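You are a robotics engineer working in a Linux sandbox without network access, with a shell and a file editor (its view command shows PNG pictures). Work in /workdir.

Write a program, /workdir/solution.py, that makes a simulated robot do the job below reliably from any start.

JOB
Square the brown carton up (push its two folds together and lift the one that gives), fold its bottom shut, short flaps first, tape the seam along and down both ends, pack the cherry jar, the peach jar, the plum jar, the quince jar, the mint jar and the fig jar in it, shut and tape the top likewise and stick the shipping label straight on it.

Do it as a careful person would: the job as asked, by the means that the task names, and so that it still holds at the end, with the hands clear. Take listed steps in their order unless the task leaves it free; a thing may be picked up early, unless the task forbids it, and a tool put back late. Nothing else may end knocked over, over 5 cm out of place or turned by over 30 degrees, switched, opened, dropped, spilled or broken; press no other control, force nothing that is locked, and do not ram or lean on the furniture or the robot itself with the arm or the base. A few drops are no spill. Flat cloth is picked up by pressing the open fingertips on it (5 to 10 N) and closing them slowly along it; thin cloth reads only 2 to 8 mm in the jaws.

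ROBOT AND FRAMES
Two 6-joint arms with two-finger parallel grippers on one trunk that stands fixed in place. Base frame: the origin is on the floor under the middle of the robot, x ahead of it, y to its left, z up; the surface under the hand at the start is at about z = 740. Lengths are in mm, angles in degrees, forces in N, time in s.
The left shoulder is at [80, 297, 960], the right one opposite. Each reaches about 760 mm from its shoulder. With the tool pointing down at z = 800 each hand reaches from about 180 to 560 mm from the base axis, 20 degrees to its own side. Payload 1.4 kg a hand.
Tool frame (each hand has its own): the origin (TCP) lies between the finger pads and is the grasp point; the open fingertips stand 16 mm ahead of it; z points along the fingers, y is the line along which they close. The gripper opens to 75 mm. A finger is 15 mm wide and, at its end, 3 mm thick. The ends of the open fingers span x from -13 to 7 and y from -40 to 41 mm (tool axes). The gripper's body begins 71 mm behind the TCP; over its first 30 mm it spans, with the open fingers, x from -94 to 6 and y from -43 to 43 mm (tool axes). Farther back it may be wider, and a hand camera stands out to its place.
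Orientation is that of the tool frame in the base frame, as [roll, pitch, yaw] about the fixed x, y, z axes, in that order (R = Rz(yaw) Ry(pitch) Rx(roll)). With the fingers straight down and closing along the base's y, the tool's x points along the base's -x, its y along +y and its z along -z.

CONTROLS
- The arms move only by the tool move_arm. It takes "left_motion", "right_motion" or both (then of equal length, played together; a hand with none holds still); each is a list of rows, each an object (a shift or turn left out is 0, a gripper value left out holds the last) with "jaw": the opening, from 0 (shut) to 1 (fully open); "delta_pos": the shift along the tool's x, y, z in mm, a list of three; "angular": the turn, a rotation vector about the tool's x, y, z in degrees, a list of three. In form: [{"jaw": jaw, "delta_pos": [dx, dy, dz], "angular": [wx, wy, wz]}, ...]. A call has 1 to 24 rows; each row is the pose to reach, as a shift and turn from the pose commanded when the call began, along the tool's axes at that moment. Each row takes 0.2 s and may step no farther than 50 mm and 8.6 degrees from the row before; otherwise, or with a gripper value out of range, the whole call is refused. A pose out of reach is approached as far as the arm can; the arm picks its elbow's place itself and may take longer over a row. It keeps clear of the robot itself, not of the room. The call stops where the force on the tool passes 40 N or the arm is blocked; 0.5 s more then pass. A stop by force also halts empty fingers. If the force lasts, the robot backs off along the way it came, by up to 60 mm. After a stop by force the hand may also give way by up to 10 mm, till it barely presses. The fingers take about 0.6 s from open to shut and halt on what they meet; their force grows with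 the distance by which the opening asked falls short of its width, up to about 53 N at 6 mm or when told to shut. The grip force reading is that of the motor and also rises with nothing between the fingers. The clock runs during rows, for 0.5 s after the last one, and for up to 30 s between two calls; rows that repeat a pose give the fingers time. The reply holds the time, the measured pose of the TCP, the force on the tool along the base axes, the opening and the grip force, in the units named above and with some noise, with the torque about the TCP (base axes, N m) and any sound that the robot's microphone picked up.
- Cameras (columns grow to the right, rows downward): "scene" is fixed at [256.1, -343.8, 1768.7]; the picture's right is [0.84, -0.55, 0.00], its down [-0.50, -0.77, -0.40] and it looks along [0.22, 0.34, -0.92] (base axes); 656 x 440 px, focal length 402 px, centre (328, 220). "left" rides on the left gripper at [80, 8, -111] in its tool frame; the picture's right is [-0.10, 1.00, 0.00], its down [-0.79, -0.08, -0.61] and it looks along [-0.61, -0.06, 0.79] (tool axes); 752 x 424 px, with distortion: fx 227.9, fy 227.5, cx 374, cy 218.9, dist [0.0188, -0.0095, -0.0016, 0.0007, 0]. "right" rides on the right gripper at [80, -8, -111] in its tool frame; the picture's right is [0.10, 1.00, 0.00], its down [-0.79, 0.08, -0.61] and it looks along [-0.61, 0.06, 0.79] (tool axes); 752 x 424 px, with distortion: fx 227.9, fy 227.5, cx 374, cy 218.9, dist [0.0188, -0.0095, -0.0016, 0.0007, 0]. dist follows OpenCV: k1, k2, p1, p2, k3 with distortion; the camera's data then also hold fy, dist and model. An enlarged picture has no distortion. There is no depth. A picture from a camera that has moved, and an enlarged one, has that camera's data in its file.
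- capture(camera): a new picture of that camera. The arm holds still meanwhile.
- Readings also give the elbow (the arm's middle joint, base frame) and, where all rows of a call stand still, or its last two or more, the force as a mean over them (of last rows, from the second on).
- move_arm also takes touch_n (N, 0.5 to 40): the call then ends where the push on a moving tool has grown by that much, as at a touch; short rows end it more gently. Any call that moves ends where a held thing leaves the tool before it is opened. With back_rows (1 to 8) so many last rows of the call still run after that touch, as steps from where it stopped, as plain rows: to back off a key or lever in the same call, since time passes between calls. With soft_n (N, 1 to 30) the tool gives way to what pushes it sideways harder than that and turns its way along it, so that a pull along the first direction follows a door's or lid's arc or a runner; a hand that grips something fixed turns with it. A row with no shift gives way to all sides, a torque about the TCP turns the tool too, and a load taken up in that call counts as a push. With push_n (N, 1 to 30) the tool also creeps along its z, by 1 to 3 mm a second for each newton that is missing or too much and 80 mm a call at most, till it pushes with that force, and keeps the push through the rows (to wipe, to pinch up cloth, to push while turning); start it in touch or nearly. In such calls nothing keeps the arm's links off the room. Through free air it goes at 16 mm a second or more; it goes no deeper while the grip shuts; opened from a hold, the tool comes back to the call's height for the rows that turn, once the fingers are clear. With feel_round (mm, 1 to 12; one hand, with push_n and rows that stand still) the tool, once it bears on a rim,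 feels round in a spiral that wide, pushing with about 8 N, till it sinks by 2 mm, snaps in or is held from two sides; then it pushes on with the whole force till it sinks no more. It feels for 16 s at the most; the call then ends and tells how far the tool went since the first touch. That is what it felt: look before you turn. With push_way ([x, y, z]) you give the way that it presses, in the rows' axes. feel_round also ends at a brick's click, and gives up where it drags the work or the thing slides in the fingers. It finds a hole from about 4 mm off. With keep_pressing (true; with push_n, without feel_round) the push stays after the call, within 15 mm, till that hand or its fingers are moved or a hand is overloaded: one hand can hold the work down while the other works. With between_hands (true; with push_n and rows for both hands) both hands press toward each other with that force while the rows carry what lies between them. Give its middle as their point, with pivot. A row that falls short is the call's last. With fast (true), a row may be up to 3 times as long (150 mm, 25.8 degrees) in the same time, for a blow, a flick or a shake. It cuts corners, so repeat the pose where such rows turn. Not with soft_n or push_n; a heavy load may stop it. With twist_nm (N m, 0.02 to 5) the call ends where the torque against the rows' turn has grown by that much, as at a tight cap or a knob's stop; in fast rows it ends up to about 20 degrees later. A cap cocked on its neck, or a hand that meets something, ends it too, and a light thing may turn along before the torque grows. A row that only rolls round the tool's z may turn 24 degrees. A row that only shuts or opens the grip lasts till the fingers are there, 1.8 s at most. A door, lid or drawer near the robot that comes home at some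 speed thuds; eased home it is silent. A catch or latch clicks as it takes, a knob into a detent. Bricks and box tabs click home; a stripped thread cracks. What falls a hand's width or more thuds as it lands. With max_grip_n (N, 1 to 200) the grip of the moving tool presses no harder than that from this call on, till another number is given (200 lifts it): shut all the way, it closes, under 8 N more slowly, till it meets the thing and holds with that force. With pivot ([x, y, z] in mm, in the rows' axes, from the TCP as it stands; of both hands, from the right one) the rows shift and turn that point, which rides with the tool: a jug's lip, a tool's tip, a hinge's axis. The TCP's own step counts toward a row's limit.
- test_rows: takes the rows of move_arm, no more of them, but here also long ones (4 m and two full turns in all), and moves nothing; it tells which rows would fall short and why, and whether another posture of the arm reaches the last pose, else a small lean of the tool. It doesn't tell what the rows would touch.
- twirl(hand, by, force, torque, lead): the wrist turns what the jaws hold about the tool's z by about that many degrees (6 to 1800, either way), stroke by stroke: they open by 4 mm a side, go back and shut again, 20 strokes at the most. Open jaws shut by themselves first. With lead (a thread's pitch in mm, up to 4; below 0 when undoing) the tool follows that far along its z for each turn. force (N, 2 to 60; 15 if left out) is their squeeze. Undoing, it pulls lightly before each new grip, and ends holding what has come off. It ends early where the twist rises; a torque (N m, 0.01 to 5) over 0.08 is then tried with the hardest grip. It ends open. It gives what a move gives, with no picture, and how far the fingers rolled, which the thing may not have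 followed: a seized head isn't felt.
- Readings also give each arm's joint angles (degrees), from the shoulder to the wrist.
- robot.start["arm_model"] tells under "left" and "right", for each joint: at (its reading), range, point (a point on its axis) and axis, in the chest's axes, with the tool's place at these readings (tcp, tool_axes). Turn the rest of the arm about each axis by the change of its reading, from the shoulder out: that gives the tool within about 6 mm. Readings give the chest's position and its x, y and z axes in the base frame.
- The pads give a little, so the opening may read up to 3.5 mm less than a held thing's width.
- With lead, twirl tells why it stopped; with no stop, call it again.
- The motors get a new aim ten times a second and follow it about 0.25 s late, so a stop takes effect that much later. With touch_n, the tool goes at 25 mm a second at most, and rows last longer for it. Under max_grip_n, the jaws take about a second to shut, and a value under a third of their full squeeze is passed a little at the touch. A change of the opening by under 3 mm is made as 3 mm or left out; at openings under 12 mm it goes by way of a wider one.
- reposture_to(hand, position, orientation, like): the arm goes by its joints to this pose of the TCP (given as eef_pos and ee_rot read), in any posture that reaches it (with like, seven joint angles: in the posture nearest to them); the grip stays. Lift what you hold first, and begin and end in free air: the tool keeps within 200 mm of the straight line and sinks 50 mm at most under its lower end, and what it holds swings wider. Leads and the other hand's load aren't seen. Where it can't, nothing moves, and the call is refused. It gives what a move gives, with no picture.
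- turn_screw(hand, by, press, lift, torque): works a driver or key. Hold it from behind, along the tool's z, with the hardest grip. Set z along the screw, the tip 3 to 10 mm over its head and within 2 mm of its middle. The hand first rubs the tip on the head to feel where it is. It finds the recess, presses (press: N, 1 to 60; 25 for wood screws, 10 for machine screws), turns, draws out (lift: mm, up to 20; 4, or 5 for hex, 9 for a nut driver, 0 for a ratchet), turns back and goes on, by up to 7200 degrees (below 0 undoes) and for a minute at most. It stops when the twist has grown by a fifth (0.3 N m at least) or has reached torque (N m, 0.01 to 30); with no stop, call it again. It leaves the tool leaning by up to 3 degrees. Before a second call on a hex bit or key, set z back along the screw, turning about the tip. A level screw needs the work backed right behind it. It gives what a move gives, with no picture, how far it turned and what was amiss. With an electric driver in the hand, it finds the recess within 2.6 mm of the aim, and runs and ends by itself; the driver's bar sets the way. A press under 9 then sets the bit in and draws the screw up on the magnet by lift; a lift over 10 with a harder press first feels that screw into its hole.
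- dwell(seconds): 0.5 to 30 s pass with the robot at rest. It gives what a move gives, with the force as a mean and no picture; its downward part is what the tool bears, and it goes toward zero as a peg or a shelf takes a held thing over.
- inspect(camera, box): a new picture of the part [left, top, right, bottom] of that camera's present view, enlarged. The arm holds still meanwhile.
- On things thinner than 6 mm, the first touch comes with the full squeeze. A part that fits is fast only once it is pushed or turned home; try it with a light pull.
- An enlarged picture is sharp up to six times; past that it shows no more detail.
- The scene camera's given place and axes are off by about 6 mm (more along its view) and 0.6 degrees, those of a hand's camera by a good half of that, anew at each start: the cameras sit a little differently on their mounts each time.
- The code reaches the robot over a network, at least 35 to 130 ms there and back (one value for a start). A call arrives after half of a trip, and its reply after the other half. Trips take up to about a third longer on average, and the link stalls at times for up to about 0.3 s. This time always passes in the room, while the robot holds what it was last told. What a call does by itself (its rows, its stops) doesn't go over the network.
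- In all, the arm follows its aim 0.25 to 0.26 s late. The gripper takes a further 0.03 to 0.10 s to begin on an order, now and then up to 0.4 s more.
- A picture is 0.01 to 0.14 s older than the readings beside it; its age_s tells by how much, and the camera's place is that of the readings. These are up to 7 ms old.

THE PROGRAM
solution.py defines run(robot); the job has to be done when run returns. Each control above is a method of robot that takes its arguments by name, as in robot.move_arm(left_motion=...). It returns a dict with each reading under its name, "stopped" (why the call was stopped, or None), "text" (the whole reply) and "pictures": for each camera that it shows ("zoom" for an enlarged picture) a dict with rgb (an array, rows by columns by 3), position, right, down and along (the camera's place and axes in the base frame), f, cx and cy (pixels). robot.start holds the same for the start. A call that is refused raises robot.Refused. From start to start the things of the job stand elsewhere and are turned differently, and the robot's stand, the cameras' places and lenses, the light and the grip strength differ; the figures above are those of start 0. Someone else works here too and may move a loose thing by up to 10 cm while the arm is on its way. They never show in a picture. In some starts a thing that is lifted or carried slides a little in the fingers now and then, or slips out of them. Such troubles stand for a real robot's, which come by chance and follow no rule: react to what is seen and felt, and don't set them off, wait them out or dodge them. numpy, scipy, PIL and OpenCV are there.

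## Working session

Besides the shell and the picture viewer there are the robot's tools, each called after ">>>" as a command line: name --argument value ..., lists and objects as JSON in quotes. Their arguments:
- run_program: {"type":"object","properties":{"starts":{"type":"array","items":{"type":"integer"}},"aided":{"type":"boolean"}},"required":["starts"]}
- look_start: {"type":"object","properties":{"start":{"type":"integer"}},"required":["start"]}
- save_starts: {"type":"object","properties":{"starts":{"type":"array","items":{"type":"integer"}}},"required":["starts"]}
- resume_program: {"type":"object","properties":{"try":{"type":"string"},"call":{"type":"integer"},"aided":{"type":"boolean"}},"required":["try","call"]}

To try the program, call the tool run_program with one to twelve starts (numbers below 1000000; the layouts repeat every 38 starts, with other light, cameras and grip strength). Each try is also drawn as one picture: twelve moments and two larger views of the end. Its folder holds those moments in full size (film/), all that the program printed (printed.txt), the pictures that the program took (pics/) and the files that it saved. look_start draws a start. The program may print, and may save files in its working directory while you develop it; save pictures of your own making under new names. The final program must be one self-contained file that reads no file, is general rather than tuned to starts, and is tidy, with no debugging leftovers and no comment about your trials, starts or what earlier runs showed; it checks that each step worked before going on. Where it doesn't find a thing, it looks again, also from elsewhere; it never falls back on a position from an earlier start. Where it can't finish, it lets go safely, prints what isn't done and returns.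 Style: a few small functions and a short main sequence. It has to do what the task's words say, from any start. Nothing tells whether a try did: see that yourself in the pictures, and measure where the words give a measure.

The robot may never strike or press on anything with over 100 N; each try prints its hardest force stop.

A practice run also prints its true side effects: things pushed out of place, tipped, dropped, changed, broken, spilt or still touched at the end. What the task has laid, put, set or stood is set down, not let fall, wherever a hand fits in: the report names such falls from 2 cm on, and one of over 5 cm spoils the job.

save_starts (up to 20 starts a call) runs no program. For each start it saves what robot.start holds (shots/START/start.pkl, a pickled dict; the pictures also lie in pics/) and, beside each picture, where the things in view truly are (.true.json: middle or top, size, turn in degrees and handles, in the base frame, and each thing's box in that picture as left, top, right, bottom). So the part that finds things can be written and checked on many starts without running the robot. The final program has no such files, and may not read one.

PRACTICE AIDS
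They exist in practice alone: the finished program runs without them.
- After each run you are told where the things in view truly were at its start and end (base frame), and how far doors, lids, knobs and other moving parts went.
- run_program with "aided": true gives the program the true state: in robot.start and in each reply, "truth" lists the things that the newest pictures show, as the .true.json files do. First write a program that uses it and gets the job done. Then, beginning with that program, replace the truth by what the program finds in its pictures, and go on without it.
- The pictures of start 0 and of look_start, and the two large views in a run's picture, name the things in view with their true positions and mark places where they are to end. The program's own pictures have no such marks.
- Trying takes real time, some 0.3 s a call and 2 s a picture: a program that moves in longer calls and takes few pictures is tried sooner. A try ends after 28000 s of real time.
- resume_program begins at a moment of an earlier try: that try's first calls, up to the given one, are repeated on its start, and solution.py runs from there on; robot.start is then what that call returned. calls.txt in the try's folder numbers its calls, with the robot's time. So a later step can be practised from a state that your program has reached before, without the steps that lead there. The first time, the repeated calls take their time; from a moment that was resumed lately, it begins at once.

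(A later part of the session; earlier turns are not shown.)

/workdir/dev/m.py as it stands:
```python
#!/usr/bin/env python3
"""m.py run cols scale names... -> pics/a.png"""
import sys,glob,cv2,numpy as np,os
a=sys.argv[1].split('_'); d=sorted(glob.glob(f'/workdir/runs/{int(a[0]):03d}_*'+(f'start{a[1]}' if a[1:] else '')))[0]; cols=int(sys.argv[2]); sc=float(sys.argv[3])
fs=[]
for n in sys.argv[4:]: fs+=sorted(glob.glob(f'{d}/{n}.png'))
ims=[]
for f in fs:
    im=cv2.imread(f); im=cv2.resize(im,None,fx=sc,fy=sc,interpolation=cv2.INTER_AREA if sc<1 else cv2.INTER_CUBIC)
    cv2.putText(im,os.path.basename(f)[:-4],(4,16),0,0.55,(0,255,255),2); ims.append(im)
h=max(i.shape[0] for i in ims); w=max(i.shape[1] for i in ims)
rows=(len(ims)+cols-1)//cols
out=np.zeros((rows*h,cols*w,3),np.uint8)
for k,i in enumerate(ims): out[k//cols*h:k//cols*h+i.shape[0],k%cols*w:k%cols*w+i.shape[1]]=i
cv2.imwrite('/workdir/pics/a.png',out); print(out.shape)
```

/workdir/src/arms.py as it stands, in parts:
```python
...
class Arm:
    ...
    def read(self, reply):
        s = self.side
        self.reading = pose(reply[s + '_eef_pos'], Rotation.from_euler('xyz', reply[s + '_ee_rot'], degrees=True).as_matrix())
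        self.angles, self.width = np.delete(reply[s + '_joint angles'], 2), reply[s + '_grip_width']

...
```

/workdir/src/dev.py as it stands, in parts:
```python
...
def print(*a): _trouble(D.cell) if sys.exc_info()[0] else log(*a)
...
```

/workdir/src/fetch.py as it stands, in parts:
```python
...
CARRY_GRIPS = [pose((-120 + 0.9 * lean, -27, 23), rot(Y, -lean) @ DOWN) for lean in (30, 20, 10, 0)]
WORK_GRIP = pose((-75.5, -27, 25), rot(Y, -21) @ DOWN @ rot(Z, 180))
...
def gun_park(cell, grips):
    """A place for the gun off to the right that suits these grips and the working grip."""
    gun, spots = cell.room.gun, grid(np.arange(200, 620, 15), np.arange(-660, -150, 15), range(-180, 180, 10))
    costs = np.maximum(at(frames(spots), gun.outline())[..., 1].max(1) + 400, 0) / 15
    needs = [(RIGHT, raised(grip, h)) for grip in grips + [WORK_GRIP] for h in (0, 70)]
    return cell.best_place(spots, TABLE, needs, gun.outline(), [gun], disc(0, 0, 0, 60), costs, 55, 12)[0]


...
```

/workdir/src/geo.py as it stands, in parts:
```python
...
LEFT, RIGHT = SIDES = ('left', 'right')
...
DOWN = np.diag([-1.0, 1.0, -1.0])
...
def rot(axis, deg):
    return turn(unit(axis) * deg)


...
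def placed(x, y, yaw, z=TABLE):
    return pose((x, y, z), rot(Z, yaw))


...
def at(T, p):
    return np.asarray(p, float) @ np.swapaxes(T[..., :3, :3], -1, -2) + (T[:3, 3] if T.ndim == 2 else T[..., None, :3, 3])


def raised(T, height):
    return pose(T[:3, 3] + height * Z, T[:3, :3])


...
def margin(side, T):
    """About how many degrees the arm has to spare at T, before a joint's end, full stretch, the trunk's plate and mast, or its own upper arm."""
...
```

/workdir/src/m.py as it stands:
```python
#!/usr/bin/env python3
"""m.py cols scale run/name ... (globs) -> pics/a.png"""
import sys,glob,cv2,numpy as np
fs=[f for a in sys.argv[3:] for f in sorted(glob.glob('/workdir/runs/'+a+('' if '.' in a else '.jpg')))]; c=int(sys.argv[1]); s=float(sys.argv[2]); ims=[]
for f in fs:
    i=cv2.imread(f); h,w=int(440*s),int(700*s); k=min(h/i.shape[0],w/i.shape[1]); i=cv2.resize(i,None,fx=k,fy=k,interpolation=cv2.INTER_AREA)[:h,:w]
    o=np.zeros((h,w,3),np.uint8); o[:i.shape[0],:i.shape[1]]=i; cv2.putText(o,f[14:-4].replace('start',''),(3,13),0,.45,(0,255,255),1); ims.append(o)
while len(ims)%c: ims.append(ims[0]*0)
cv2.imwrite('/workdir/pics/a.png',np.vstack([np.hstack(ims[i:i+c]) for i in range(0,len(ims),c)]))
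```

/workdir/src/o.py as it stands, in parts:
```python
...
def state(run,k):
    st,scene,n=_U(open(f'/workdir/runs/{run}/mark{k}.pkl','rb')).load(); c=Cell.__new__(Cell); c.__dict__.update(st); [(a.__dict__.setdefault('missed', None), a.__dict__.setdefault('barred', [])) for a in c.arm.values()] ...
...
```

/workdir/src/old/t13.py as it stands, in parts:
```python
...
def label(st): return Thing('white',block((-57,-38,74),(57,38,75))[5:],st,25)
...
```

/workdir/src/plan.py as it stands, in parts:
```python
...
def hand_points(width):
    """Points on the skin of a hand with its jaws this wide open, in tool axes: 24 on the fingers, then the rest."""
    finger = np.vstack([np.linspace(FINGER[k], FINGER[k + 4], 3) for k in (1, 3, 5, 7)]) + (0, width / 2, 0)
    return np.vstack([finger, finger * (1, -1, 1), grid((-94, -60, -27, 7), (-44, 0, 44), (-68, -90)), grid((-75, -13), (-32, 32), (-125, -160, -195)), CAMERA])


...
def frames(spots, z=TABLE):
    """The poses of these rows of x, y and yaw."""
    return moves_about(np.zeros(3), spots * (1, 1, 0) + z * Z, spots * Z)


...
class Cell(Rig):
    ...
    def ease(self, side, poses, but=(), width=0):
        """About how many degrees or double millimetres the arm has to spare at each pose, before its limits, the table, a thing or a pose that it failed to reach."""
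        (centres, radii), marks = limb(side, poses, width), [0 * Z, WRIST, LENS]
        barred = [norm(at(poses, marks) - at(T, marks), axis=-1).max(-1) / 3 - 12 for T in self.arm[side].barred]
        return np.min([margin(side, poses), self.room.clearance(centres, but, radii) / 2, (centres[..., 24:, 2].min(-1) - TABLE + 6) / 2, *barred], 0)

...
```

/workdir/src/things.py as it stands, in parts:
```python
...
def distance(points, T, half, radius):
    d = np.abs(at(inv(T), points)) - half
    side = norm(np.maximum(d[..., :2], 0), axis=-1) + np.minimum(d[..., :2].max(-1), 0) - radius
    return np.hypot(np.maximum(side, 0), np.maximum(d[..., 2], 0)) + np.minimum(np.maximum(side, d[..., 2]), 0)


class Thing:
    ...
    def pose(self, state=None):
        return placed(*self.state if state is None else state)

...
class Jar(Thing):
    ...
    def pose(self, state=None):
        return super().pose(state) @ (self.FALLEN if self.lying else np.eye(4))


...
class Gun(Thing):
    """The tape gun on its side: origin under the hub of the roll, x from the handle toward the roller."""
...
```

```bash
cd /workdir/src; cat things.py o.py dev.py; grep -n "gun" room.py survey.py
```

```text
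# ---------------------------------------------------------------- the things

CARD, FLAP, LID = 3.5, 75.3, 61.0
BOX_SIDES = np.array([(0, 1, 3, 2), (4, 6, 7, 5), (0, 4, 5, 1), (2, 3, 7, 6), (0, 2, 6, 4), (1, 5, 7, 3)])
UNIT_BOX = grid((0, 1), (0, 1), (0, 1))


def disc(x, y, z, radius, count=12):
    s, c = np.multiply(sincos(np.arange(count) * 360 / count), radius / np.cos(np.pi / count))
    return np.column_stack([x + c, y + s, z + 0 * s])


def corners(low, high):
    return vec(*low) + UNIT_BOX * (vec(*high) - low)


def skin(low, high):
    """Points on the edges of a cuboid."""
    spots = grid(*[np.linspace(0, 1, 5)] * 3)
    return vec(*low) + spots[(spots % 1 == 0).sum(1) > 1] * (vec(*high) - low)


def solid(low, high, radius=0, T=np.eye(4)):
    """A cuboid, or one widened sideways by a radius: its pose, half size and that radius."""
    return T @ pose((vec(*low) + high) / 2), (vec(*high) - low) / 2, radius


def distance(points, T, half, radius):
    d = np.abs(at(inv(T), points)) - half
    side = norm(np.maximum(d[..., :2], 0), axis=-1) + np.minimum(d[..., :2].max(-1), 0) - radius
    return np.hypot(np.maximum(side, 0), np.maximum(d[..., 2], 0)) + np.minimum(np.maximum(side, d[..., 2]), 0)


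class Thing:
    """Something rigid on the table, known by its faces of one colour. Its state is x, y and yaw."""
    name = colour = shape = parts = None
    swing, fewest = 40, 25

    def __init__(self, state=(0, 0, 0)):
        self.state = vec(*state)

    def faces(self, state):
        return at(self.pose(state), np.array([np.pad(face, ((0, len(self.shape[0]) - len(face)), (0, 0)), 'edge') for face in self.shape], float))

    def pose(self, state=None):
        return placed(*self.state if state is None else state)

    def solids(self):
        return [(self.pose() @ T, half, radius) for T, half, radius in self.parts]

    def outline(self):
        """Points on its skin, in its own axes."""
        rings = [at(T, corners(-half, half)[:, None] + disc(0, 0, 0, radius)) for T, half, radius in self.parts]
        return np.unique(np.concatenate(rings).reshape(-1, 3).round(), axis=0)

    def spread(self):
        return vec(7, 7, self.swing / 10)


class Jar(Thing):
    """A jar. If it has been knocked over, its lid points along its yaw."""
    name, colour, moves, lying = 'jar', 'white', 0, False
    weight, centre, width, opening = 1.5, (0, 0, 30), 49, 68
    shape, parts = [disc(0, 0, LID, 19.7)], [solid((0, 0, 0), (0, 0, LID), 25)]
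    FALLEN = pose((-30, 0, 25), rot(Y, 90))

    def pose(self, state=None):
        return super().pose(state) @ (self.FALLEN if self.lying else np.eye(4))


class Hub(Thing):
    colour, swing, shape = 'red', 0, [disc(0, 0, 54, 37.4)]


class Gun(Thing):
    """The tape gun on its side: origin under the hub of the roll, x from the handle toward the roller."""
    name, colour, shape = 'tape gun', 'red', [*Hub.shape, *corners((-188, -37.3, 14.5), (-59.5, -16.7, 43))[BOX_SIDES]]
    weight, centre, width, opening = 4.5, (-2.5, -12, 29), 21.5, 55
    parts = [solid((0, 0, 0), (0, 0, 58), 52), solid((-188, -38, 10), (-50, -16, 43)), solid((40, -75, 0), (120, -20, 56))]


class HeldGun(Gun):
    """The gun in the jaws. Its state is how far it has slid along its own axes, and turned about the jaws."""
    shape, fewest = [disc(0, 0, 54, 38, 36)], 18

    def __init__(self, tool, grip):
        super().__init__((0, 0, 0, 0))
        self.tool, self.grip = tool, grip

    def pose(self, state=None):
        *slide, pitch = self.state if state is None else state
        return self.tool @ inv(self.grip) @ held(self.grip[:3, 3] + slide, rot(Y, pitch), self.grip[:3, 3])


class Label(Thing):
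    """The label on its feeder: x runs from its free end along it."""
    name, colour, shape = 'label', 'white', corners((-57, -38, 74), (57, 38, 75))[BOX_SIDES[5:]]
    parts = [solid((-34, -60, 0), (86, 60, 75)), solid((-57, -38, 70), (-30, 38, 76))]


class StuckLabel(Label):
    """The label on the top of the shut carton."""
    shape = Label.shape + 20.5 * Z


class Board(Thing):
    """The leaning sheet of instructions behind the work."""
    name, colour, shape = 'instruction sheet', 'white', [np.array([(0, 210, 0), (0, -210, 0), (135, -210, 265), (135, 210, 265)])]
    parts = [solid((0, -210, 0), (120, 210, 297), 0, pose((0, 0, 0), rot(Y, 27)))]


class Carton:
    """The carton. Its own axes: x along the seam, z along the tube. Walls and flaps count -y, +x, +y, -x.

    Its state is x, y, yaw, the walls' corner angle, and how far the four flaps at +z and the four at -z are bent in.
    """
    name, colour, swing, fewest = 'carton', 'card', 40, 40
    LYING = np.column_stack([Y, Z, X])

    def __init__(self, state=(0, 0, 0, 178, *[0] * 8)):
        self.state, self.axes, self.else_forms = vec(*state), self.LYING, []

    def slabs(self, state):
        """The corners of the twelve panels in the carton's own axes."""
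        s, c = sincos(state[3])
        slant, slabs = 75 * vec(c, s, 0), []
        folds = [-110 * X - slant, 110 * X - slant, 110 * X + slant, -110 * X + slant]
        for k, (a, b) in enumerate(zip(folds, folds[1:] + folds[:1])):
            along = unit(b - a)
            hinge, inset, out = (42, 2.8 * along, np.cross(along, Z)) if k % 2 else (46, 2 * along, np.cross(along, Z))
            slabs.append((a - hinge * Z, b - a, 2 * hinge * Z, CARD * out))
            for end, bend, first, last in ((1, state[4 + k], a + inset, b - inset), (-1, state[8 + k], b - inset, a + inset)):
                s, c = sincos(bend)
                thickness = CARD * (c * out + end * s * Z)
                slabs.append((first + end * hinge * Z + (CARD * out - thickness) / 2, last - first, FLAP * (end * c * Z - s * out), thickness))
        slabs = np.array(slabs)
        return slabs[:, :1] + UNIT_BOX @ slabs[:, 1:]

    def pose(self, state=None):
        """Where the carton's own axes lie as it rests on the table."""
        state = self.state if state is None else state
        return placed(*state[:3], TABLE - (self.slabs(state) @ self.axes[2]).min()) @ pose((0, 0, 0), self.axes)

    def faces(self, state):
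        slabs = self.slabs(state)[slice(3, 9) if self.state[3] > 172 else slice(12)]
        return at(self.pose(state), slabs[:, BOX_SIDES].reshape(-1, 4, 3))

    def bounds(self):
        points = self.slabs(self.state).reshape(-1, 3)
        return points.min(0), points.max(0)

    def solids(self):
        return [solid(*self.bounds(), 0, self.pose())]

    def spread(self):
        """How well its state is known before a fit; flaps that it rests on or that lie flat are taken as they are."""
        return vec(6, 6, 3, *[0] * 9) if self.state[3] > 172 else vec(6, 6, 3, 3, *[5] * 4, *[0] * 4)
"""offline: from o import *; cell = state('060_start0', 3)"""
import pickle, io, glob, json, time, types
_P='geo arms sight things room plan survey fetch shift square fold tape pack main'.split()
exec(compile(''.join(open(f'/workdir/src/{p}.py').read() for p in _P),'sol','exec'))
np.set_printoptions(precision=1, suppress=True, linewidth=220)
class _U(pickle.Unpickler):
    def persistent_load(self, n): return globals()[n]
def state(run,k):
    st,scene,n=_U(open(f'/workdir/runs/{run}/mark{k}.pkl','rb')).load(); c=Cell.__new__(Cell); c.__dict__.update(st); [(a.__dict__.setdefault('missed', None), a.__dict__.setdefault('barred', [])) for a in c.arm.values()]; return c
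def views_of(run,k=1):
    c=state(run,k); out=[]
    first={s:json.load(open(f'/workdir/runs/{run}/pics/000_{s}.json')) for s in SIDES}; c0=state(run,0)
    for f in sorted(glob.glob(f'/workdir/runs/{run}/pics/*.json'))[3:]:
        side=f[f.rindex('_')+1:-5]
        if side not in SIDES: continue
        p=json.load(open(f)); p['rgb']=cv2.imread(f[:-4]+'png')[:,:,::-1]; p={a:np.array(b) if isinstance(b,list) else b for a,b in p.items()}
        cam=lambda p: pose(p['position'],frame(vec(*p['along']),vec(*p['right'])))
        a=c.arm[side]; a.reading=a.told=cam(p)@inv(inv(c0.arm[side].reading)@cam(first[side])); a.angles=joints(side,a.reading); a.width=0
        o=c.arm[OTHER[side]]; o.reading=o.told=REST[o.side]; o.angles=joints(o.side,o.reading)
        v=View(a,o,p); v.name=f[f.rindex('/')+1:-5]; out.append(v)
    return c,out
def mont(ims,cols,sc=1):
    ims=[cv2.resize(i,None,fx=sc,fy=sc,interpolation=cv2.INTER_AREA) for i in ims]
    while len(ims)%cols: ims.append(ims[0]*0)
    cv2.imwrite('/workdir/pics/a.png',np.vstack([np.hstack(ims[i:i+cols]) for i in range(0,len(ims),cols)]))
def bgr(v): return np.clip(v.rgb[:,:,::-1]*np.where(v.clear,1,.6)[...,None],0,255).astype(np.uint8)
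def ortho(v,c,z,r=45,k=1.2):
    n=int(2*r*k); g=grid(np.linspace(r,-r,n),np.linspace(r,-r,n))+c[:2]; u,d=v.project(np.column_stack([g,np.full(len(g),z)]))
    return cv2.remap(bgr(v),u.reshape(n,n,2).astype('f4'),None,cv2.INTER_LINEAR)
def mkview(c,run,name):
    side=name.split('_')[1]; base=f'/workdir/runs/{run}/pics/{name}'
    p=json.load(open(base+'.json')); p['rgb']=cv2.imread(base+'.png')[:,:,::-1]; p={a:np.array(b) if isinstance(b,list) else b for a,b in p.items()}
    cam=lambda p: pose(p['position'],frame(vec(*p['along']),vec(*p['right'])))
    root=run if glob.glob(f'/workdir/runs/{run}/mark0.pkl') else max(r[14:-10] for r in glob.glob('/workdir/runs/*_'+run.split('_')[1]+'/mark0.pkl') if r[14:17]<=run[:3])
    first=json.load(open(f'/workdir/runs/{root}/pics/000_{side}.json')); c0=state(root,0)
    a=c.arm[side]; a.reading=a.told=cam(p)@inv(inv(c0.arm[side].reading)@cam(first)); a.angles=joints(side,a.reading); a.width=0
    o=c.arm[OTHER[side]]; o.reading=o.told=REST[o.side]; o.angles=joints(o.side,o.reading)
    return View(a,o,p)
def drawn(v,things,crop=None):
    im=bgr(v)
    for t in things:
        o=Outline(v,t,t.state,7); u,z=v.project(o.points)
        for j in np.flatnonzero(o.shown&(z>20)): cv2.circle(im,tuple(np.clip(u[j],-9,2000).round().astype(int).tolist()),0,(0,255,0) if o.rim[j] else (255,255,0),-1)
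    if crop:
        u=np.clip(v.project(vec(*things[0].state[:2],850))[0].astype(int),crop,(752-crop,424-crop)); im=im[u[1]-crop:u[1]+crop,u[0]-crop:u[0]+crop]
    return im

# ======== dev wrapper
import pickle, base64, sys, traceback, types, zlib, io, time as _time
np.set_printoptions(precision=1, suppress=True, linewidth=220)
RIPS = 0; TRIES = 4; D = types.SimpleNamespace(n=0, now={}, scene=None, shots=0, cell=None)
def log(*a):
    t = ' '.join(str(x) for x in a)
    for _ in range(3): t = t.replace('. ', ' ').replace('.]', ']').replace('  ', ' ').replace('[ ', '[')
    with open('log.txt', 'a') as f: f.write(t + '\n')
def truth(): return {t['name'].replace('brown carton ', ''): t for t in D.now.get('truth', [])}
_call = Rig.call
def _c(self, name, **a):
    D.n += 1
    r = _call(self, name, **a)
    D.now.update({k: v for k, v in r.items() if k != 'pictures'})
    if 'heard' in r.get('text', ''):
        h = r['text'][r['text'].index('heard'):].split('\n')[0]
        if RIPS or 'rip' not in h or 'snap' in h: log(f'   [{D.n}] {h[:90]}')
    if r.get('stopped') or 'out of reach' in r.get('text', ''): log(f'   [{D.n}] STOP', (r['stopped'] or '')[:85], [l[:200] for l in r['text'].split('\n') if 'reach' in l]); open('stops.txt', 'a').write(f'[{D.n}] ' + r['text'] + '\n' + str({s: (A.lag().round(1), A.angles) for s, A in self.arm.items()}) + '\n')
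    return r
Rig.call = _c
def show(tag='', sides=SIDES):
    out = f'   [{D.n}] {tag}'
    for s in sides:
        A = D.cell.arm[s]; T = A.true(); d = gap(A.goal, T); d[:3] = -A.behind()
        out += f' | {s[0]} {at(T, A.spot).round()} off {d[:3].round()} P{A.force().round()} w{A.width}'
    log(out)
def snap(name, P=None, r=230, cam='scene'):
    if P is None: p = D.cell.call('capture', camera=cam)['pictures'][cam]
    else:
        sc = D.scene; d = np.asarray(P, float) - sc['position']; z = d @ sc['along']
        u, v, h = sc['cx'] + sc['f'] * (d @ sc['right']) / z, sc['cy'] + sc['f'] * (d @ sc['down']) / z, r * sc['f'] / z
        p = D.cell.call('inspect', camera='scene', box=[int(x) for x in (max(0, u - 1.49 * h), max(0, v - h), min(655, u + 1.49 * h), min(439, v + h))])['pictures']['zoom']
    cv2.imwrite(f'{name}.jpg', p['rgb'][:, :, ::-1])
NOM = {'left wall': (111.5,0,0), 'right wall': (-111.5,0,0), 'front wall': (0,-76.5,0), 'back wall': (0,76.5,0)}
for _w in list(NOM):
    for _e, _s in (('top', 1), ('bottom', -1)): NOM[_w.split()[0] + f' {_e} flap'] = NOM[_w][:2] + (_s * (42 if _w[0] in 'lr' else 46),)
def box(name):
    c = D.cell.room.carton; snap(name, vec(*c.state[:2], 830)); t = truth(); out = ''
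    if 'brown carton' in t: t['front wall'] = t['brown carton']
    ks = [k for k in NOM if k in t]
    if len(ks) > 3 and c.state[3] < 172:
        a = np.array([NOM[k] for k in ks], float); b = np.array([t[k]['pivot' if 'flap' in k else 'centre'] for k in ks])
        Rm = Rotation.align_vectors(b - b.mean(0), a - a.mean(0))[0].as_matrix(); p = b.mean(0) - Rm @ a.mean(0)
        out = f'true {p.round()} az {wrapped(bearing(Rm[:, 1]) - 90 + 45, 180) - 45:.0f} up {Rm[2, 2]:.2f}'
    log(f'   [{D.n}] {name}', 'est', c.state[:8].round(), 'sup', getattr(D, 'sup', [])[-3:], out, ' '.join(sorted(''.join(w[0] for w in k.split()) + ':%.0f' % v['now'] for k, v in t.items() if 'now' in v)))
_view = Cell.view
def _v(self, side):
    v = _view(self, side); D.views = (getattr(D, 'views', []) + [v])[-4:]; return v
Cell.view = _v
def dump_views(name):
    for k, v in enumerate(getattr(D, 'views', [])):
        im = np.clip(v.rgb[:, :, ::-1] * np.where(v.clear, 1, .6)[..., None], 0, 255).astype(np.uint8)
        for t in D.cell.room.things():
            o = Outline(v, t, t.state, 7)
            if o.shown.any():
                u, z = v.project(o.points)
                for j in np.flatnonzero(o.shown & (z > 20)): cv2.circle(im, tuple(np.clip(u[j], -9, 2000).round().astype(int).tolist()), 1, (0, 255, 0) if o.rim[j] else (255, 255, 0), -1)
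        cv2.imwrite(f'{name}{k}.jpg', im)
class _P(pickle.Pickler):
    def persistent_id(self, o):
        return o.__name__ if isinstance(o, type) and o.__name__ in globals() and globals()[o.__name__] is o and o.__module__ == Cell.__module__ else None
class _U(pickle.Unpickler):
    def persistent_load(self, n): return globals()[n]
def mark(k):
    f = io.BytesIO(); _P(f).dump(({a: b for a, b in D.cell.__dict__.items() if a != 'robot'}, D.scene, D.n)); open(f'mark{k}.pkl', 'wb').write(f.getvalue())
_best = Cell.best_place
def _b(self, spots, *a, **k):
    r = _best(self, spots, *a, **k); D.plans = getattr(D, 'plans', []) + [(len(spots) == 1, r)]; return r
Cell.best_place = _b
def _wrap(name, before=None, after=None):
    f = globals()[name]
    def g(*a, **k):
        if before: before(*a, **k)
        r = f(*a, **k)
        if after: after(r, *a, **k)
        return r
    g.__name__ = name; globals()[name] = g
_wrap('plan_shift', after=lambda r, *a, **k: r[0] and log('   shift', r[0].__name__, ''.join(s[0] for s in r[1]), D.cell.room.carton.state[:3].round(), 'to', r[2].round(), 'ease %.0f' % r[3]))
_wrap('bring', after=lambda r, *a, **k: log('   at', D.cell.room.carton.state[:3].round(), 'ease %.0f' % [p for p in D.plans if p[0]][-1][1][1]))
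_wrap('put', before=lambda cell, side, place: log('   put', cell.arm[side].thing.name, side[0], cell.arm[side].thing.state.round(), '->', np.round(place), 'w', cell.arm[side].width))
_wrap('likelier', after=lambda r, views, carton, flaps, bend: log('   likelier', flaps, bend, round(r)))
_wrap('check_gun', after=lambda r, cell: _gun(cell))
def _gun(cell):
    a = cell.arm[RIGHT]; t = truth().get('red tape gun'); d = t and 'handles' in t and (a.true() @ inv(a.grip))[:3, :3].T @ (vec(*t['centre']) - t['handles'][0])
    log('   gun in hand', cell.fit[0].round(1), round(cell.fit[1], 2), 'rest pitch', t and 'handles' in t and np.round(-np.degrees(np.arctan2(d[2], d[0])), 1), t and 'handles' in t and at(inv(a.true() @ inv(a.grip)), t['handles'][0]).round())
def _keep(v):
    return dict({k: getattr(v, k) for k in ('tool', 'faults', 'mount', 'lens')}, side=v.arm.side, fault=v.arm.fault, clear=zlib.compress(np.packbits(v.clear)), at=v.at)
_vi = View.__init__
def _vinit(self, arm, other, picture): _vi(self, arm, other, picture); self.at = picture['position']
View.__init__ = _vinit
_refind = refind
def refind(views, thing, wide=False):
    before = thing.state.copy(); r = _refind(views, thing, wide); D.sup = getattr(D, 'sup', []) + [round(float(r), 2)]
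    with open('refind.pkl', 'ab') as f: pickle.dump(dict(n=D.n, by=traceback.extract_stack()[-2].name, name=thing.name, axes=getattr(thing, 'axes', None), before=before, after=thing.state.copy(), found=r, truth=truth(), views=[_keep(v) for v in views]), f)
    return r
def _trouble(cell):
    e = sys.exc_info(); D.k = getattr(D, 'k', 0) + 1
    log('TROUBLE', D.k, str(e[1])[:50], ' < '.join(f'{f.name}:{f.lineno}' for f in traceback.extract_tb(e[2])[:0:-1] if f.name not in ('g', '_m', 'move', 'go', 'grip', 'press'))); show(); box(f'tr{D.k}'); dump_views(f'v{D.k}_')
    any(w in str(e[1]) for w in ('jar', 'gun', 'held', 'label')) and log('   truth', {k.split()[0 if 'jar' in k else -1]: np.round(v['centre']).tolist() for k, v in truth().items() if ('jar' in k or 'gun' in k or 'label' in k) and 'centre' in v})
def print(*a): _trouble(D.cell) if sys.exc_info()[0] else log(*a)
def run(robot):
    cell = D.cell = Cell(robot); first = 0
    if STATE and robot.start['time_s'] > 1:
        sts = [(k, *_U(io.BytesIO(zlib.decompress(base64.b64decode(b)))).load()) for k, b in STATE.values()]
        first, st, D.scene, D.n = min(sts, key=lambda e: sum(norm(gap(e[1]['arm'][s].reading, cell.arm[s].reading)) for s in SIDES)); cell.__dict__.update(st); cell.room.kept = cell.room.kept or []; cell.room.__dict__.setdefault('gun_grips', CARRY_GRIPS[1:2] * (first > 2)); [(a.__dict__.setdefault('missed', None), a.__dict__.setdefault('barred', [])) for a in cell.arm.values()]; cell.room.carton.__dict__.setdefault('else_forms', [])
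    else: D.scene = {k: v for k, v in robot.start['pictures']['scene'].items() if k != 'rgb'}
    for k, step in list(enumerate(STEPS))[first:LAST + 1]:
        mark(k); t0 = _time.process_time(); log(f'== {k} {step.__name__} call {D.n} t {D.now.get("time_s", 0):.0f}')
        try:
            step = globals()[step.__name__]
            assert attempt(cell, step, TRIES)
        except (Exception, SystemExit) as e:
            log('FAILED', repr(e), ' < '.join(f'{f.name}:{f.lineno}' for f in traceback.extract_tb(sys.exc_info()[2])[:0:-1])); show(); box('fail'); mark(99); return
        if k > 2: box(f's{k}')
        if k == 0: r = cell.room; log('   c', r.carton.state[:3].round(), 'b', r.board and r.board.state.round(), 'g', r.gun.state.round(), 'l', r.label.state.round(), 'edge', round(400 - r.inland(vec(400, 0, 0))), [j.state[:2].round().tolist() for j in r.jars])
    mark(LAST + 1); log(f'== {LAST + 1} end call {D.n} t {D.now.get("time_s", 0):.0f} mem {__import__("resource").getrusage(0).ru_maxrss} cpu {_time.process_time():.0f}')
room.py:30:def spotted_gun(views):
room.py:90:        self.carton = self.gun = self.gun_home = self.gun_park = self.label = self.board = self.rim = None
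room.py:91:        self.jars, self.packed, self.lifted, self.kept, self.gun_grips = [], [], [], [], []
room.py:94:        return [thing for thing in (self.carton, self.gun, self.label, self.board, *self.jars) if thing and thing not in self.lifted]
room.py:117:        """Looks for those of the gun, the label and the sheet that are not yet found."""
room.py:120:        self.gun = self.gun or spotted_gun(views)
survey.py:63:        if room.gun and room.label and len(room.jars) == 6:
survey.py:64:            room.gun_home = Gun(room.gun.state)
```

```bash
cd /workdir/src; ./m.py 2 0.9 109_start16/v3_0 109_start16/v3_1 109_start16/v3_2 109_start16/v3_3; ls /workdir/runs/109_start16/film; cat > /tmp/t1.py <<'E'
exec(open('o.py').read())
c=state('109_start16',99); r=c.room
print(r.gun.state, r.gun_park, r.gun_home.state, r.label.state)
for g in CARRY_GRIPS+[WORK_GRIP]: print([round(float(margin(RIGHT,raised(r.gun.pose()@g,h)))) for h in (0,70)], [round(float(c.ease(RIGHT,raised(r.gun.pose()@g,h),[r.gun],55))) for h in (0,70)])
E
python3 -c "exec(open('/tmp/t1.py').read())"
```

```text
00_0s.png
01_44s.png
02_90s.png
03_159s.png
04_228s.png
05_328s.png
06_453s.png
07_628s.png
08_866s.png
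09_1017s.png
10_1191s.png
11_1381s.png
[ 523.  -483.3   78.5] [ 440. -510.   50.] [ 587.2 -332.2    6.4] [ 732.6 -504.3  -16.3]
[-28, -33] [-28, -33]
[-21, -26] [-21, -26]
[-13, -20] [-13, -20]
[-6, -13] [-6, -13]
[-34, -37] [-34, -37]
```

View /workdir/pics/a.png

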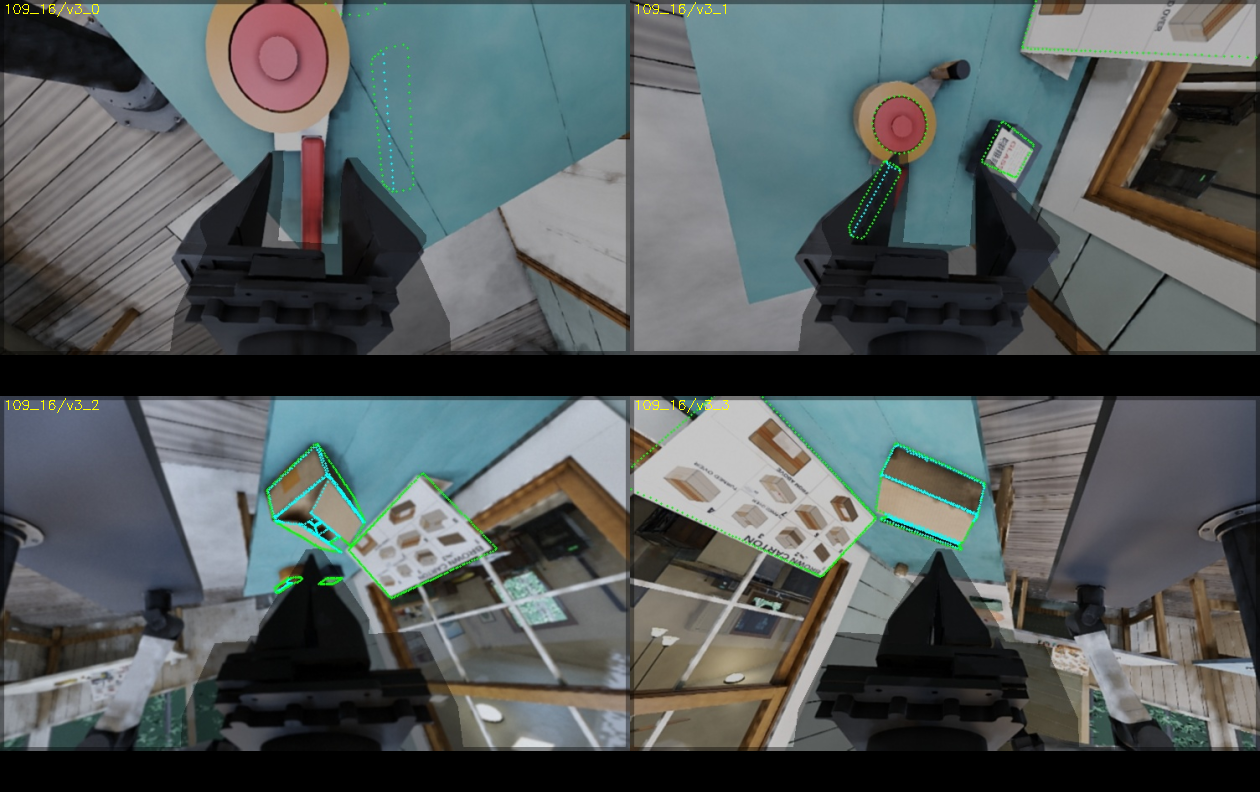

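```bash
cd /workdir/src; cat geo.py arms.py; grep -n "FINGER" *.py | head
```

```text
"""Erects, packs, tapes and labels a carton. Millimetres, degrees and newtons; poses are 4 x 4 matrices in the base frame."""
import re
from contextlib import suppress

import cv2
import numpy as np
from numpy.linalg import inv, norm
from scipy.linalg import block_diag
from scipy.ndimage import gaussian_filter1d
from scipy.optimize import linear_sum_assignment
from scipy.spatial.transform import Rotation

TABLE = 740.0
LEFT, RIGHT = SIDES = ('left', 'right')
BOTH = 'both'
SIGN = {LEFT: 1, RIGHT: -1}
SHOULDER = {side: np.array([60, 300 * k, 960]) for side, k in SIGN.items()}
X, Y, Z = np.eye(3)
DOWN = np.diag([-1.0, 1.0, -1.0])


class Trouble(Exception):
    """A step did not go as meant."""


# ---------------------------------------------------------------- geometry

def vec(*v):
    return np.array(v, float)


def unit(v):
    return np.asarray(v, float) / norm(v, axis=-1, keepdims=True)


def sincos(deg):
    return np.sin(np.radians(deg)), np.cos(np.radians(deg))


def bearing(v):
    return np.degrees(np.arctan2(v[1], v[0]))


def wrapped(deg, period=360):
    return (deg + period / 2) % period - period / 2


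def turn(w):
    return cv2.Rodrigues(np.radians(np.asarray(w, float)))[0]


def rot(axis, deg):
    return turn(unit(axis) * deg)


def rotvec(R):
    return np.degrees(Rotation.from_matrix(R).as_rotvec())


def frame(z, x):
    """Axes with the third along z and the first as near to x as can be."""
    z = unit(z)
    x = unit(x - np.dot(x, z) * z)
    return np.column_stack([x, np.cross(z, x), z])


def pose(p, R=np.eye(3)):
    T = np.eye(4)
    T[:3, :3], T[:3, 3] = R, p
    return T


def placed(x, y, yaw, z=TABLE):
    return pose((x, y, z), rot(Z, yaw))


def held(p, R, spot=(0, 0, 16)):
    """The pose with axes R that brings this spot of the tool (by default its tip) to p."""
    return pose(p - R @ vec(*spot), R)


def touching(p, R):
    """The pose with axes R in which the shut fingertips just touch a level face at p."""
    return raised(held(p, R), 3 * abs(R[2, 1]) + max(-7 * R[2, 0], 11 * R[2, 0]))


def at(T, p):
    return np.asarray(p, float) @ np.swapaxes(T[..., :3, :3], -1, -2) + (T[:3, 3] if T.ndim == 2 else T[..., None, :3, 3])


def raised(T, height):
    return pose(T[:3, 3] + height * Z, T[:3, :3])


def nudged(T, twist):
    return pose(T[:3, 3] + twist[:3], turn(twist[3:]) @ T[:3, :3])


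def gap(A, B):
    """The shift and turn that take pose A to pose B."""
    return np.r_[B[:3, 3] - A[:3, 3], rotvec(B[:3, :3] @ A[:3, :3].T)]


def between(A, B, share):
    return nudged(A, share * gap(A, B))


def grid(*axes):
    return np.stack(np.meshgrid(*axes, indexing='ij'), -1).reshape(-1, len(axes)).astype(float)


# ---------------------------------------------------------------- the arms' build

LIMITS = np.array([[-148, 148], [-88, 118], [2, 175], [-88, 88], [2, 178], [-118, 118]], float)
WRIST, LENS = vec(-44, 0, -166.3), vec(80, 0, -111)
STIFFNESS = vec(5.3, 4.6, 4.6, 0.29, 0.27, 0.18)
FRICTION = vec(0.06, 0.25, 0.15, 0.9, 0.85, 1.0)
BACKLASH = vec(0.16, 0.08, 0.05, 0.45, 0.43, 0.53)
# An arm's hidden faults: joint zeros, sag under gravity, mounting, link lengths, camera mount.
FAULT_MEAN = vec(0, 0, -.4, 0, .2, 0, .04, .07, .6, .35, *[0] * 5, -.5, -.8, 0, 0, 0, 1, 0, 0, 0)
FAULT_SPREAD = vec(.8, .8, 1, 2.2, 1.4, 2.8, .05, .12, .35, .3, 5, 4, 3, .3, .3, 1.6, 1.6, 1.5, 3.4, 2.6, 3.6, .35, .3, .3)


def chain(side, q):
    """Joint places, joint axes and the tool's pose at the six joint angles q."""
    s = SIGN[side]
    places = [vec(x, 300 * s, z) for x, z in ((60, 919), (80, 960), (80, 1224), (325, 1284), (325, 1210), (325, 1175))]
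    T, P, A = np.eye(4), [], []
    for p, a, deg in zip(places, (-s * Z, Y, Y, Y, s * X, s * Z), q - vec(0, 0, 90, 90, 90, 0)):
        P.append(at(T, p))
        A.append(T[:3, :3] @ a)
        T = T @ held(p, turn(a * deg), p)
    return np.array(P), np.array(A), T @ pose((281, 300 * s, 1043.7), DOWN)


def joints(side, T):
    """The joint angles that put the tool at T (one pose or many); the elbow's passes its end where T is too far."""
    s, R, upper, fore = SIGN[side], T[..., :3, :3], 264, np.hypot(245, 60)
    w = T[..., :3, 3] + R @ WRIST - SHOULDER[side]
    swing = np.arctan2(w[..., 1], w[..., 0])
    c, n = np.cos(swing), np.sin(swing)
    z, x, w = [(c * v[..., 0] + n * v[..., 1], c * v[..., 1] - n * v[..., 0], v[..., 2]) for v in (R[..., 2], R[..., 0], w)]
    pitch, lean = np.arctan2(-z[0], -z[2]), np.arcsin(np.clip(z[1], -1, 1))
    c, n = np.cos(pitch), np.sin(pitch)
    out, up = w[0] + 74 * n - 20, w[2] + 74 * c
    stretch = (out ** 2 + up ** 2 - upper ** 2 - fore ** 2) / (2 * upper * fore)
    bend = np.arccos(np.clip(stretch, -1, 0.997))
    shoulder = np.arctan2(out, up) - np.arctan2(fore * np.sin(bend), upper + fore * np.cos(bend))
    elbow = bend + np.arctan2(60, 245)
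    roll = np.arctan2(-np.sin(lean) * (n * x[0] + c * x[2]) - np.cos(lean) * x[1], n * x[2] - c * x[0])
    wrist = wrapped(pitch - shoulder - elbow + np.pi, 2 * np.pi)
    return np.degrees(np.stack([-s * swing, shoulder, elbow - np.maximum(stretch - 0.997, 0), wrist, np.pi / 2 + s * lean, s * roll], -1))


def forearm(side, q):
    """Points along the middle of the forearm, from the elbow to the wrist."""
    q = q[..., None]
    (s, c), upper, fore = sincos(-SIGN[side] * q[..., 0, :]), sincos(q[..., 1, :]), sincos(q[..., 1, :] + q[..., 2, :] - 13.8)
    out, up = [264 * a + b * np.linspace(0, 252, 6) for a, b in zip(upper, fore)]
    return np.stack([60 + c * (20 + out), 300 * SIGN[side] + s * (20 + out), 960 + up], -1)


def margin(side, T):
    """About how many degrees the arm has to spare at T, before a joint's end, full stretch, the trunk's plate and mast, or its own upper arm."""
    q = joints(side, T)
    ends = np.minimum(q - LIMITS[:, 0], LIMITS[:, 1] - q).min(-1)
    stretch = 516 * (1 - sincos((q[..., 2] - 13.8) / 2)[1]) + 3 * np.minimum(q[..., 2] - 18.2, 0)
    parts, fore = at(T, [(-21, 0, -75), WRIST, LENS + (5, 0, -16)]), forearm(side, q)
    x, y, z = np.moveaxis(np.concatenate([parts, fore[..., -1:, :]], -2), -1, 0)
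    trunk = np.minimum(np.max([x - (228, 187, 187, 182), np.abs(y) - 470, z - (922, 975, 960, 970)], 0), np.hypot(x + 30, y) - 90).min(-1)
    upper = SHOULDER[side] + (fore[..., :1, :] - SHOULDER[side]) * np.linspace(0, 0.6, 4)[:, None]
    return np.min([ends, (stretch - 3) / 2.2, trunk / 3, (norm(upper - parts[..., 2:, :], axis=-1).min(-1) - 93) / 3], 0)


def faults(side, q):
    """How each fault shifts and turns the tool (6 x 24); the first six are the joints' own turns."""
    P, A, T = chain(side, q)

    def spin(axis, centre):
        return np.r_[np.radians(np.cross(axis, T[:3, 3] - centre)), axis]

    def slide(axis):
        return np.r_[axis, 0, 0, 0]

    masses = [(1.45, (P[1] + P[2]) / 2), (1.0, (P[2] + P[3]) / 2), (0.45, 0.3 * P[3] + 0.7 * P[4]), (0.4, P[5]), (0.7, at(T, (-35, 0, -90)))]
    turns = [spin(a, c) for a, c in zip(A, P)]
    sags = [turns[j] * sum(A[j] @ np.cross(c - P[j], -0.00981 * m * Z) for m, c in masses[j - 1:]) for j in (1, 2, 3, 4)]
    mounting = [slide(a) for a in (X, Y, Z)] + [spin(a, P[0]) for a in (X, Y)]
    lengths = [slide(unit(P[j + 1] - P[j])) for j in (1, 2, 3)]
    camera = [slide(a) for a in T[:3, :3].T] + [spin(a, at(T, LENS)) for a in T[:3, :3].T]
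    return np.array(turns + sags + mounting + lengths + camera).T


def gaze(target, azimuth, dip, spin=0, distance=380):
    """The tool's pose from which its camera sees the target clear of the fingers, looking along azimuth and down by dip."""
    R = rot(Z, azimuth) @ rot(Y, dip - 90) @ DOWN @ rot(Z, spin)
    return held(target - distance * R[:, 2], R @ rot(Y, 15), LENS)


# ---------------------------------------------------------------- moving the arms

class Arm:
    """One arm: what it was last told, what it bears, and how its true pose differs from its readings."""

    def __init__(self, side, reply):
        self.side, self.fault, self.jaw, self.fingers = side, FAULT_MEAN, 75.0, pose((0, 1.8 * SIGN[side], -1))
        self.missed, self.barred = None, []
        self.unload()
        self.read(reply)
        self.told = self.reading
        self.relax()

    def unload(self):
        self.thing, self.grip, self.load = None, None, np.zeros((0, 3))
        self.spot, self.weight, self.centre = vec(0, 0, 12), 0.0, np.zeros(3)

    def read(self, reply):
        s = self.side
        self.reading = pose(reply[s + '_eef_pos'], Rotation.from_euler('xyz', reply[s + '_ee_rot'], degrees=True).as_matrix())
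        self.angles, self.width = np.delete(reply[s + '_joint angles'], 2), reply[s + '_grip_width']

    def relax(self):
        self.goal, self.q, self.drift, self.push = self.true(), self.angles, np.zeros(6), np.zeros(3)

    def learn(self, fault):
        self.goal = nudged(self.goal, faults(self.side, self.angles)[:, :18] @ (fault - self.fault)[:18])
        self.fault = fault

    def lag(self):
        return joints(self.side, self.told) - self.angles

    def slack(self):
        return -BACKLASH * np.clip(self.lag() / FRICTION, -1, 1)

    def true(self):
        F = faults(self.side, self.angles)
        return nudged(self.reading, F[:, :18] @ self.fault[:18] + F[:, :6] @ self.slack()) @ self.fingers

    def behind(self):
        """How far the working spot of the tool falls short of its goal."""
        return at(self.goal, self.spot) - at(self.true(), self.spot)

    def give(self, q, spot):
        """Degrees that each joint gives way for a newton at this spot of the tool."""
        P, A, T = chain(self.side, q)
        return np.cross(A, at(T, spot) - P) / 1000 / STIFFNESS[:, None]

    def sag(self, q):
        return self.weight * self.give(q, self.centre)[:, 2]

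    def force(self):
        """The force with which the working spot pushes, from how far the joints give way."""
        doubt = FRICTION + 0.25
        return np.linalg.lstsq(self.give(self.angles, self.spot) / doubt[:, None], (self.lag() - self.sag(self.angles)) / doubt, rcond=None)[0]

    def order(self, T, push):
        """The pose to command so that the tool, coming along its path and pushing, truly gets to T."""
        q = self.q
        for _ in range(2):
            q = joints(self.side, nudged(T @ inv(self.fingers), -faults(self.side, q)[:, :18] @ self.fault[:18]))
        self.drift, self.q = np.clip(self.drift + (q - self.q) / 0.3, -1, 1), q
        q = q + 0.9 * self.drift * (FRICTION + BACKLASH) + self.give(q, self.spot) @ push + self.sag(q)
        return chain(self.side, np.clip(q, np.maximum(LIMITS[:, 0] + 0.5, (-180, -180, 18.2, -180, 0, -180)), LIMITS[:, 1] - 0.5))[2]


class Rig:
    """Both arms, driven by true poses."""

    def __init__(self, robot):
        self.robot, self.heard = robot, ''
        self.arm = {s: Arm(s, robot.start) for s in SIDES}

    def call(self, name, **args):
        reply = getattr(self.robot, name)(**args)
        self.heard += reply['text'].partition('heard:')[2].partition('\n')[0]
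        if 'left_eef_pos' in reply:
            for arm in self.arm.values():
                arm.read(reply)
        return reply

    def goal(self, side):
        return self.arm[side].goal

    def settle(self, side):
        """Makes the commanded pose known again: it is where the hand is."""
        T = self.arm[side].told = self.arm[side].reading
        with suppress(self.robot.Refused):
            self.call('reposture_to', hand=side, position=T[:3, 3].tolist(), orientation=Rotation.from_matrix(T[:3, :3]).as_euler('xyz', degrees=True).tolist())

    def rows(self, paths, pushes, step):
        """Cuts the hands' paths into rows; each holds the hands' goals and the poses to command for them."""
        legs = max(map(len, paths.values()))
        paths = {s: [self.goal(s)] + path + path[-1:] * (legs - len(path)) for s, path in paths.items()}

        def pieces(starts, ends, shift, swing):
            gaps = np.array([gap(starts[s], ends[s]) for s in paths])
            count = int(max(norm(gaps[:, :3], axis=1).max() / shift, norm(gaps[:, 3:], axis=1).max() / swing) - 1e-6) + 1
            return [(k / count, {s: between(starts[s], ends[s], k / count) for s in paths}) for k in range(1, count + 1)]

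        last, rows = {s: self.arm[s].told for s in paths}, []
        ramps = {s: np.array([self.arm[s].push @ path[0][:3, :3], pushes[s] @ path[-1][:3, :3]]) for s, path in paths.items()}
        for leg in range(legs):
            for share, goals in pieces({s: p[leg] for s, p in paths.items()}, {s: p[leg + 1] for s, p in paths.items()}, step, np.clip(step / 5, 4, 7.5)):
                share = (leg + share) / legs
                orders = {s: self.arm[s].order(goals[s], goals[s][:3, :3] @ ((1 - share, share) @ ramps[s])) for s in paths}
                rows += [(goals, part) for _, part in pieces(last, orders, 49, 8.4)]
                last = orders
        return rows

    def move(self, paths, step=30.0, jaw=None, push=None, hold=0, **options):
        """Plays the hands' paths together, step mm a row, ending with these jaw openings and pushes."""
        paths = {s: [path] if isinstance(path, np.ndarray) else list(path) for s, path in paths.items()}
        pushes = {s: np.asarray((push or {}).get(s, self.arm[s].push), float) for s in paths}
        for s, width in (jaw or {}).items():
            self.arm[s].jaw = float(np.clip(width, 0, 75))
        rows = self.rows(paths, pushes, step)
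        rows += rows[-1:] * hold
        for first in range(0, len(rows), 24):
            part = rows[first:first + 24]
            motion = {s + '_motion': [{'jaw': self.arm[s].jaw / 75, 'delta_pos': D[:3, 3].tolist(), 'angular': rotvec(D[:3, :3]).tolist()}
                                      for D in (inv(self.arm[s].told) @ orders[s] for _, orders in part)] for s in paths}
            reply = self.call('move_arm', **motion, **options)
            for s in paths:
                self.arm[s].goal, self.arm[s].told, self.arm[s].push = part[-1][0][s], part[-1][1][s], pushes[s]
            self.check(reply, list(paths))

    def check(self, reply, moved):
        """A stop by force or by a slip is a trouble, and so is a pose that a hand has stayed well short of."""
        blocked = 'blocked' in (reply['stopped'] or '')
        short = [s for s in moved if blocked or f'{s} hand out of reach' in reply['text']]
        misses = [float(mm) + 1.5 * float(deg) for mm, deg in re.findall(r'short by ([\d.]+) mm and ([\d.]+)', reply['text'])]
        misses += [norm(self.arm[s].behind()) for s in short if blocked]
        trouble = not blocked and reply['stopped'] or max(misses, default=0) > 15 and 'a pose was not reached'
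        for s in SIDES if trouble else moved if short else ():
            self.settle(s)
        if trouble:
            for arm in self.arm.values():
                arm.barred += [arm.goal] * (arm.side in short)
                arm.relax()
            raise Trouble(trouble)

    def go(self, side, *path, jaw=None, push=None, **options):
        self.move({side: path or [self.goal(side)]}, jaw=None if jaw is None else {side: jaw}, push=None if push is None else {side: push}, **options)

    def press(self, paths, pushes, step=6):
        """Brings the tools into touch, and only then builds up their pushes."""
        self.move(paths, step)
        self.move({s: [self.goal(s)] * 3 for s in pushes}, push=pushes)

    def touch_down(self, side, T, heights):
        """Lowers the tool through these heights over T until something bears it. Returns how far above T that is."""
        for height in heights:
            self.go(side, raised(T, height), step=3)
            if self.arm[side].behind()[2] < -3.5 or self.arm[side].force()[2] < -9:
                break
        return height - self.arm[side].behind()[2]

    def lift(self, height, *sides):
        """Takes the tools' pushes off, and only then lifts them."""
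        self.move({s: [self.goal(s)] * 2 for s in sides}, push=dict.fromkeys(sides, 0 * Z))
        self.move({s: raised(self.goal(s), height) for s in sides}, step=15)

    def grip(self, side, width, **options):
        self.go(side, jaw=width, hold=3, **options)
        return self.arm[side].width


def sweep(side, A, B, count=None):
    """A way from A to B on which the joints turn evenly."""
    a, b = joints(side, A), joints(side, B)
    count = count or int(max(np.abs(b - a).max() / 6, norm(gap(A, B)[:3]) / 35, norm(gap(A, B)[3:]) / 6.5)) + 1
    return [chain(side, a + (b - a) * k / count)[2] for k in range(1, count)] + [B]
plan.py:7:    finger = np.vstack([np.linspace(FINGER[k], FINGER[k + 4], 3) for k in (1, 3, 5, 7)]) + (0, width / 2, 0)
sight.py:7:FINGER = np.array([(x, y, z) for x, t, z in ((7, 3, 16), (-11, 3, 16), (9, 9, -12), (-45, 9, -20), (9, 24, -55), (-90, 24, -55)) for y in (0, t)], float)
sight.py:13:    return [(FINGER + (0, width / 2, 0)) * (1, k, 1) for k in (1, -1)] + [PALM, CAMERA]
x7.py:19:        A = cell.arm[LEFT]; low = at(inv(F) @ A.true(), np.vstack([FINGER, FINGER * (1, -1, 1)]))[:, 2].min() - TOP; P = A.force()
```

```bash
cd /workdir/src; cat > /tmp/t2.py <<'E'
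exec(open('o.py').read())
c=state('109_start16',11); r=c.room
W=[pose((x,-27,25), rot(Y,-lean)@DOWN@rot(Z,180)) for x,lean in ((-75.5,21),(-75,0),(-80,-20),(-92,-40))]
rng=np.random.default_rng(0)
for name,cen,sd in (('near park',(440,-510,50),(60,60,30)),('on the way',(430,-380,20),(90,110,60)),('near home',(500,-330,0),(70,70,40))):
    S=rng.normal(cen,sd,(3000,3)); S=S[S[:,0]>260]; F=frames(S)
    def m(G): return np.max([np.minimum(margin(RIGHT,F@g),margin(RIGHT,F@raised(g,70))) for g in G],0)
    side=[pose(g[:3,3],rot(X,s)@g[:3,:3]) for g in CARRY_GRIPS+W for s in (-15,15)]
    print(name,[ (round((m(G)>0).mean(),2), round((m(G)>-5).mean(),2)) for G in (CARRY_GRIPS+[WORK_GRIP],CARRY_GRIPS+W,CARRY_GRIPS+W+side)])
for g in W:
    G=r.gun.pose((523,-483,78.5)); print([round(float(margin(RIGHT,raised(G@g,h)))) for h in (0,70)], [round(float(margin(RIGHT,raised(placed(440,-510,50)@g,h)))) for h in (0,70)], gun_park(c,[CARRY_GRIPS[0],g]))
    P=at(g,hand_points(55)); print('  gap to roll', distance(P,*Gun.parts[0]).min().round(1), 'low', P[:,2].min().round(1))
print(r.gun_grips)
E
python3 -c "exec(open('/tmp/t2.py').read())"
```

```text
near park [(np.float64(0.76), np.float64(0.8)), (np.float64(0.91), np.float64(0.94)), (np.float64(0.99), np.float64(0.99))]
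on the way [(np.float64(0.79), np.float64(0.84)), (np.float64(0.87), np.float64(0.91)), (np.float64(0.93), np.float64(0.95))]
near home [(np.float64(0.95), np.float64(0.96)), (np.float64(0.96), np.float64(0.97)), (np.float64(0.98), np.float64(0.99))]
[-34, -36] [29, 25] [ 425. -585. -120.]
  gap to roll 11.3 low 6.1
[-15, -21] [32, 27] [ 440. -510.   50.]
  gap to roll 14.7 low 9.0
[0, -7] [25, 25] [ 500. -480.   50.]
  gap to roll 10.4 low 7.6
[7, 3] [17, 17] [ 425. -570.   40.]
  gap to roll 4.8 low 8.2
[array([[ -0.9,   0. ,   0.5, -93.5],
       [  0. ,   1. ,  -0. , -27. ],
       [ -0.5,   0. ,  -0.9,  22.5],
       [  0. ,   0. ,   0. ,   1. ]])]
```

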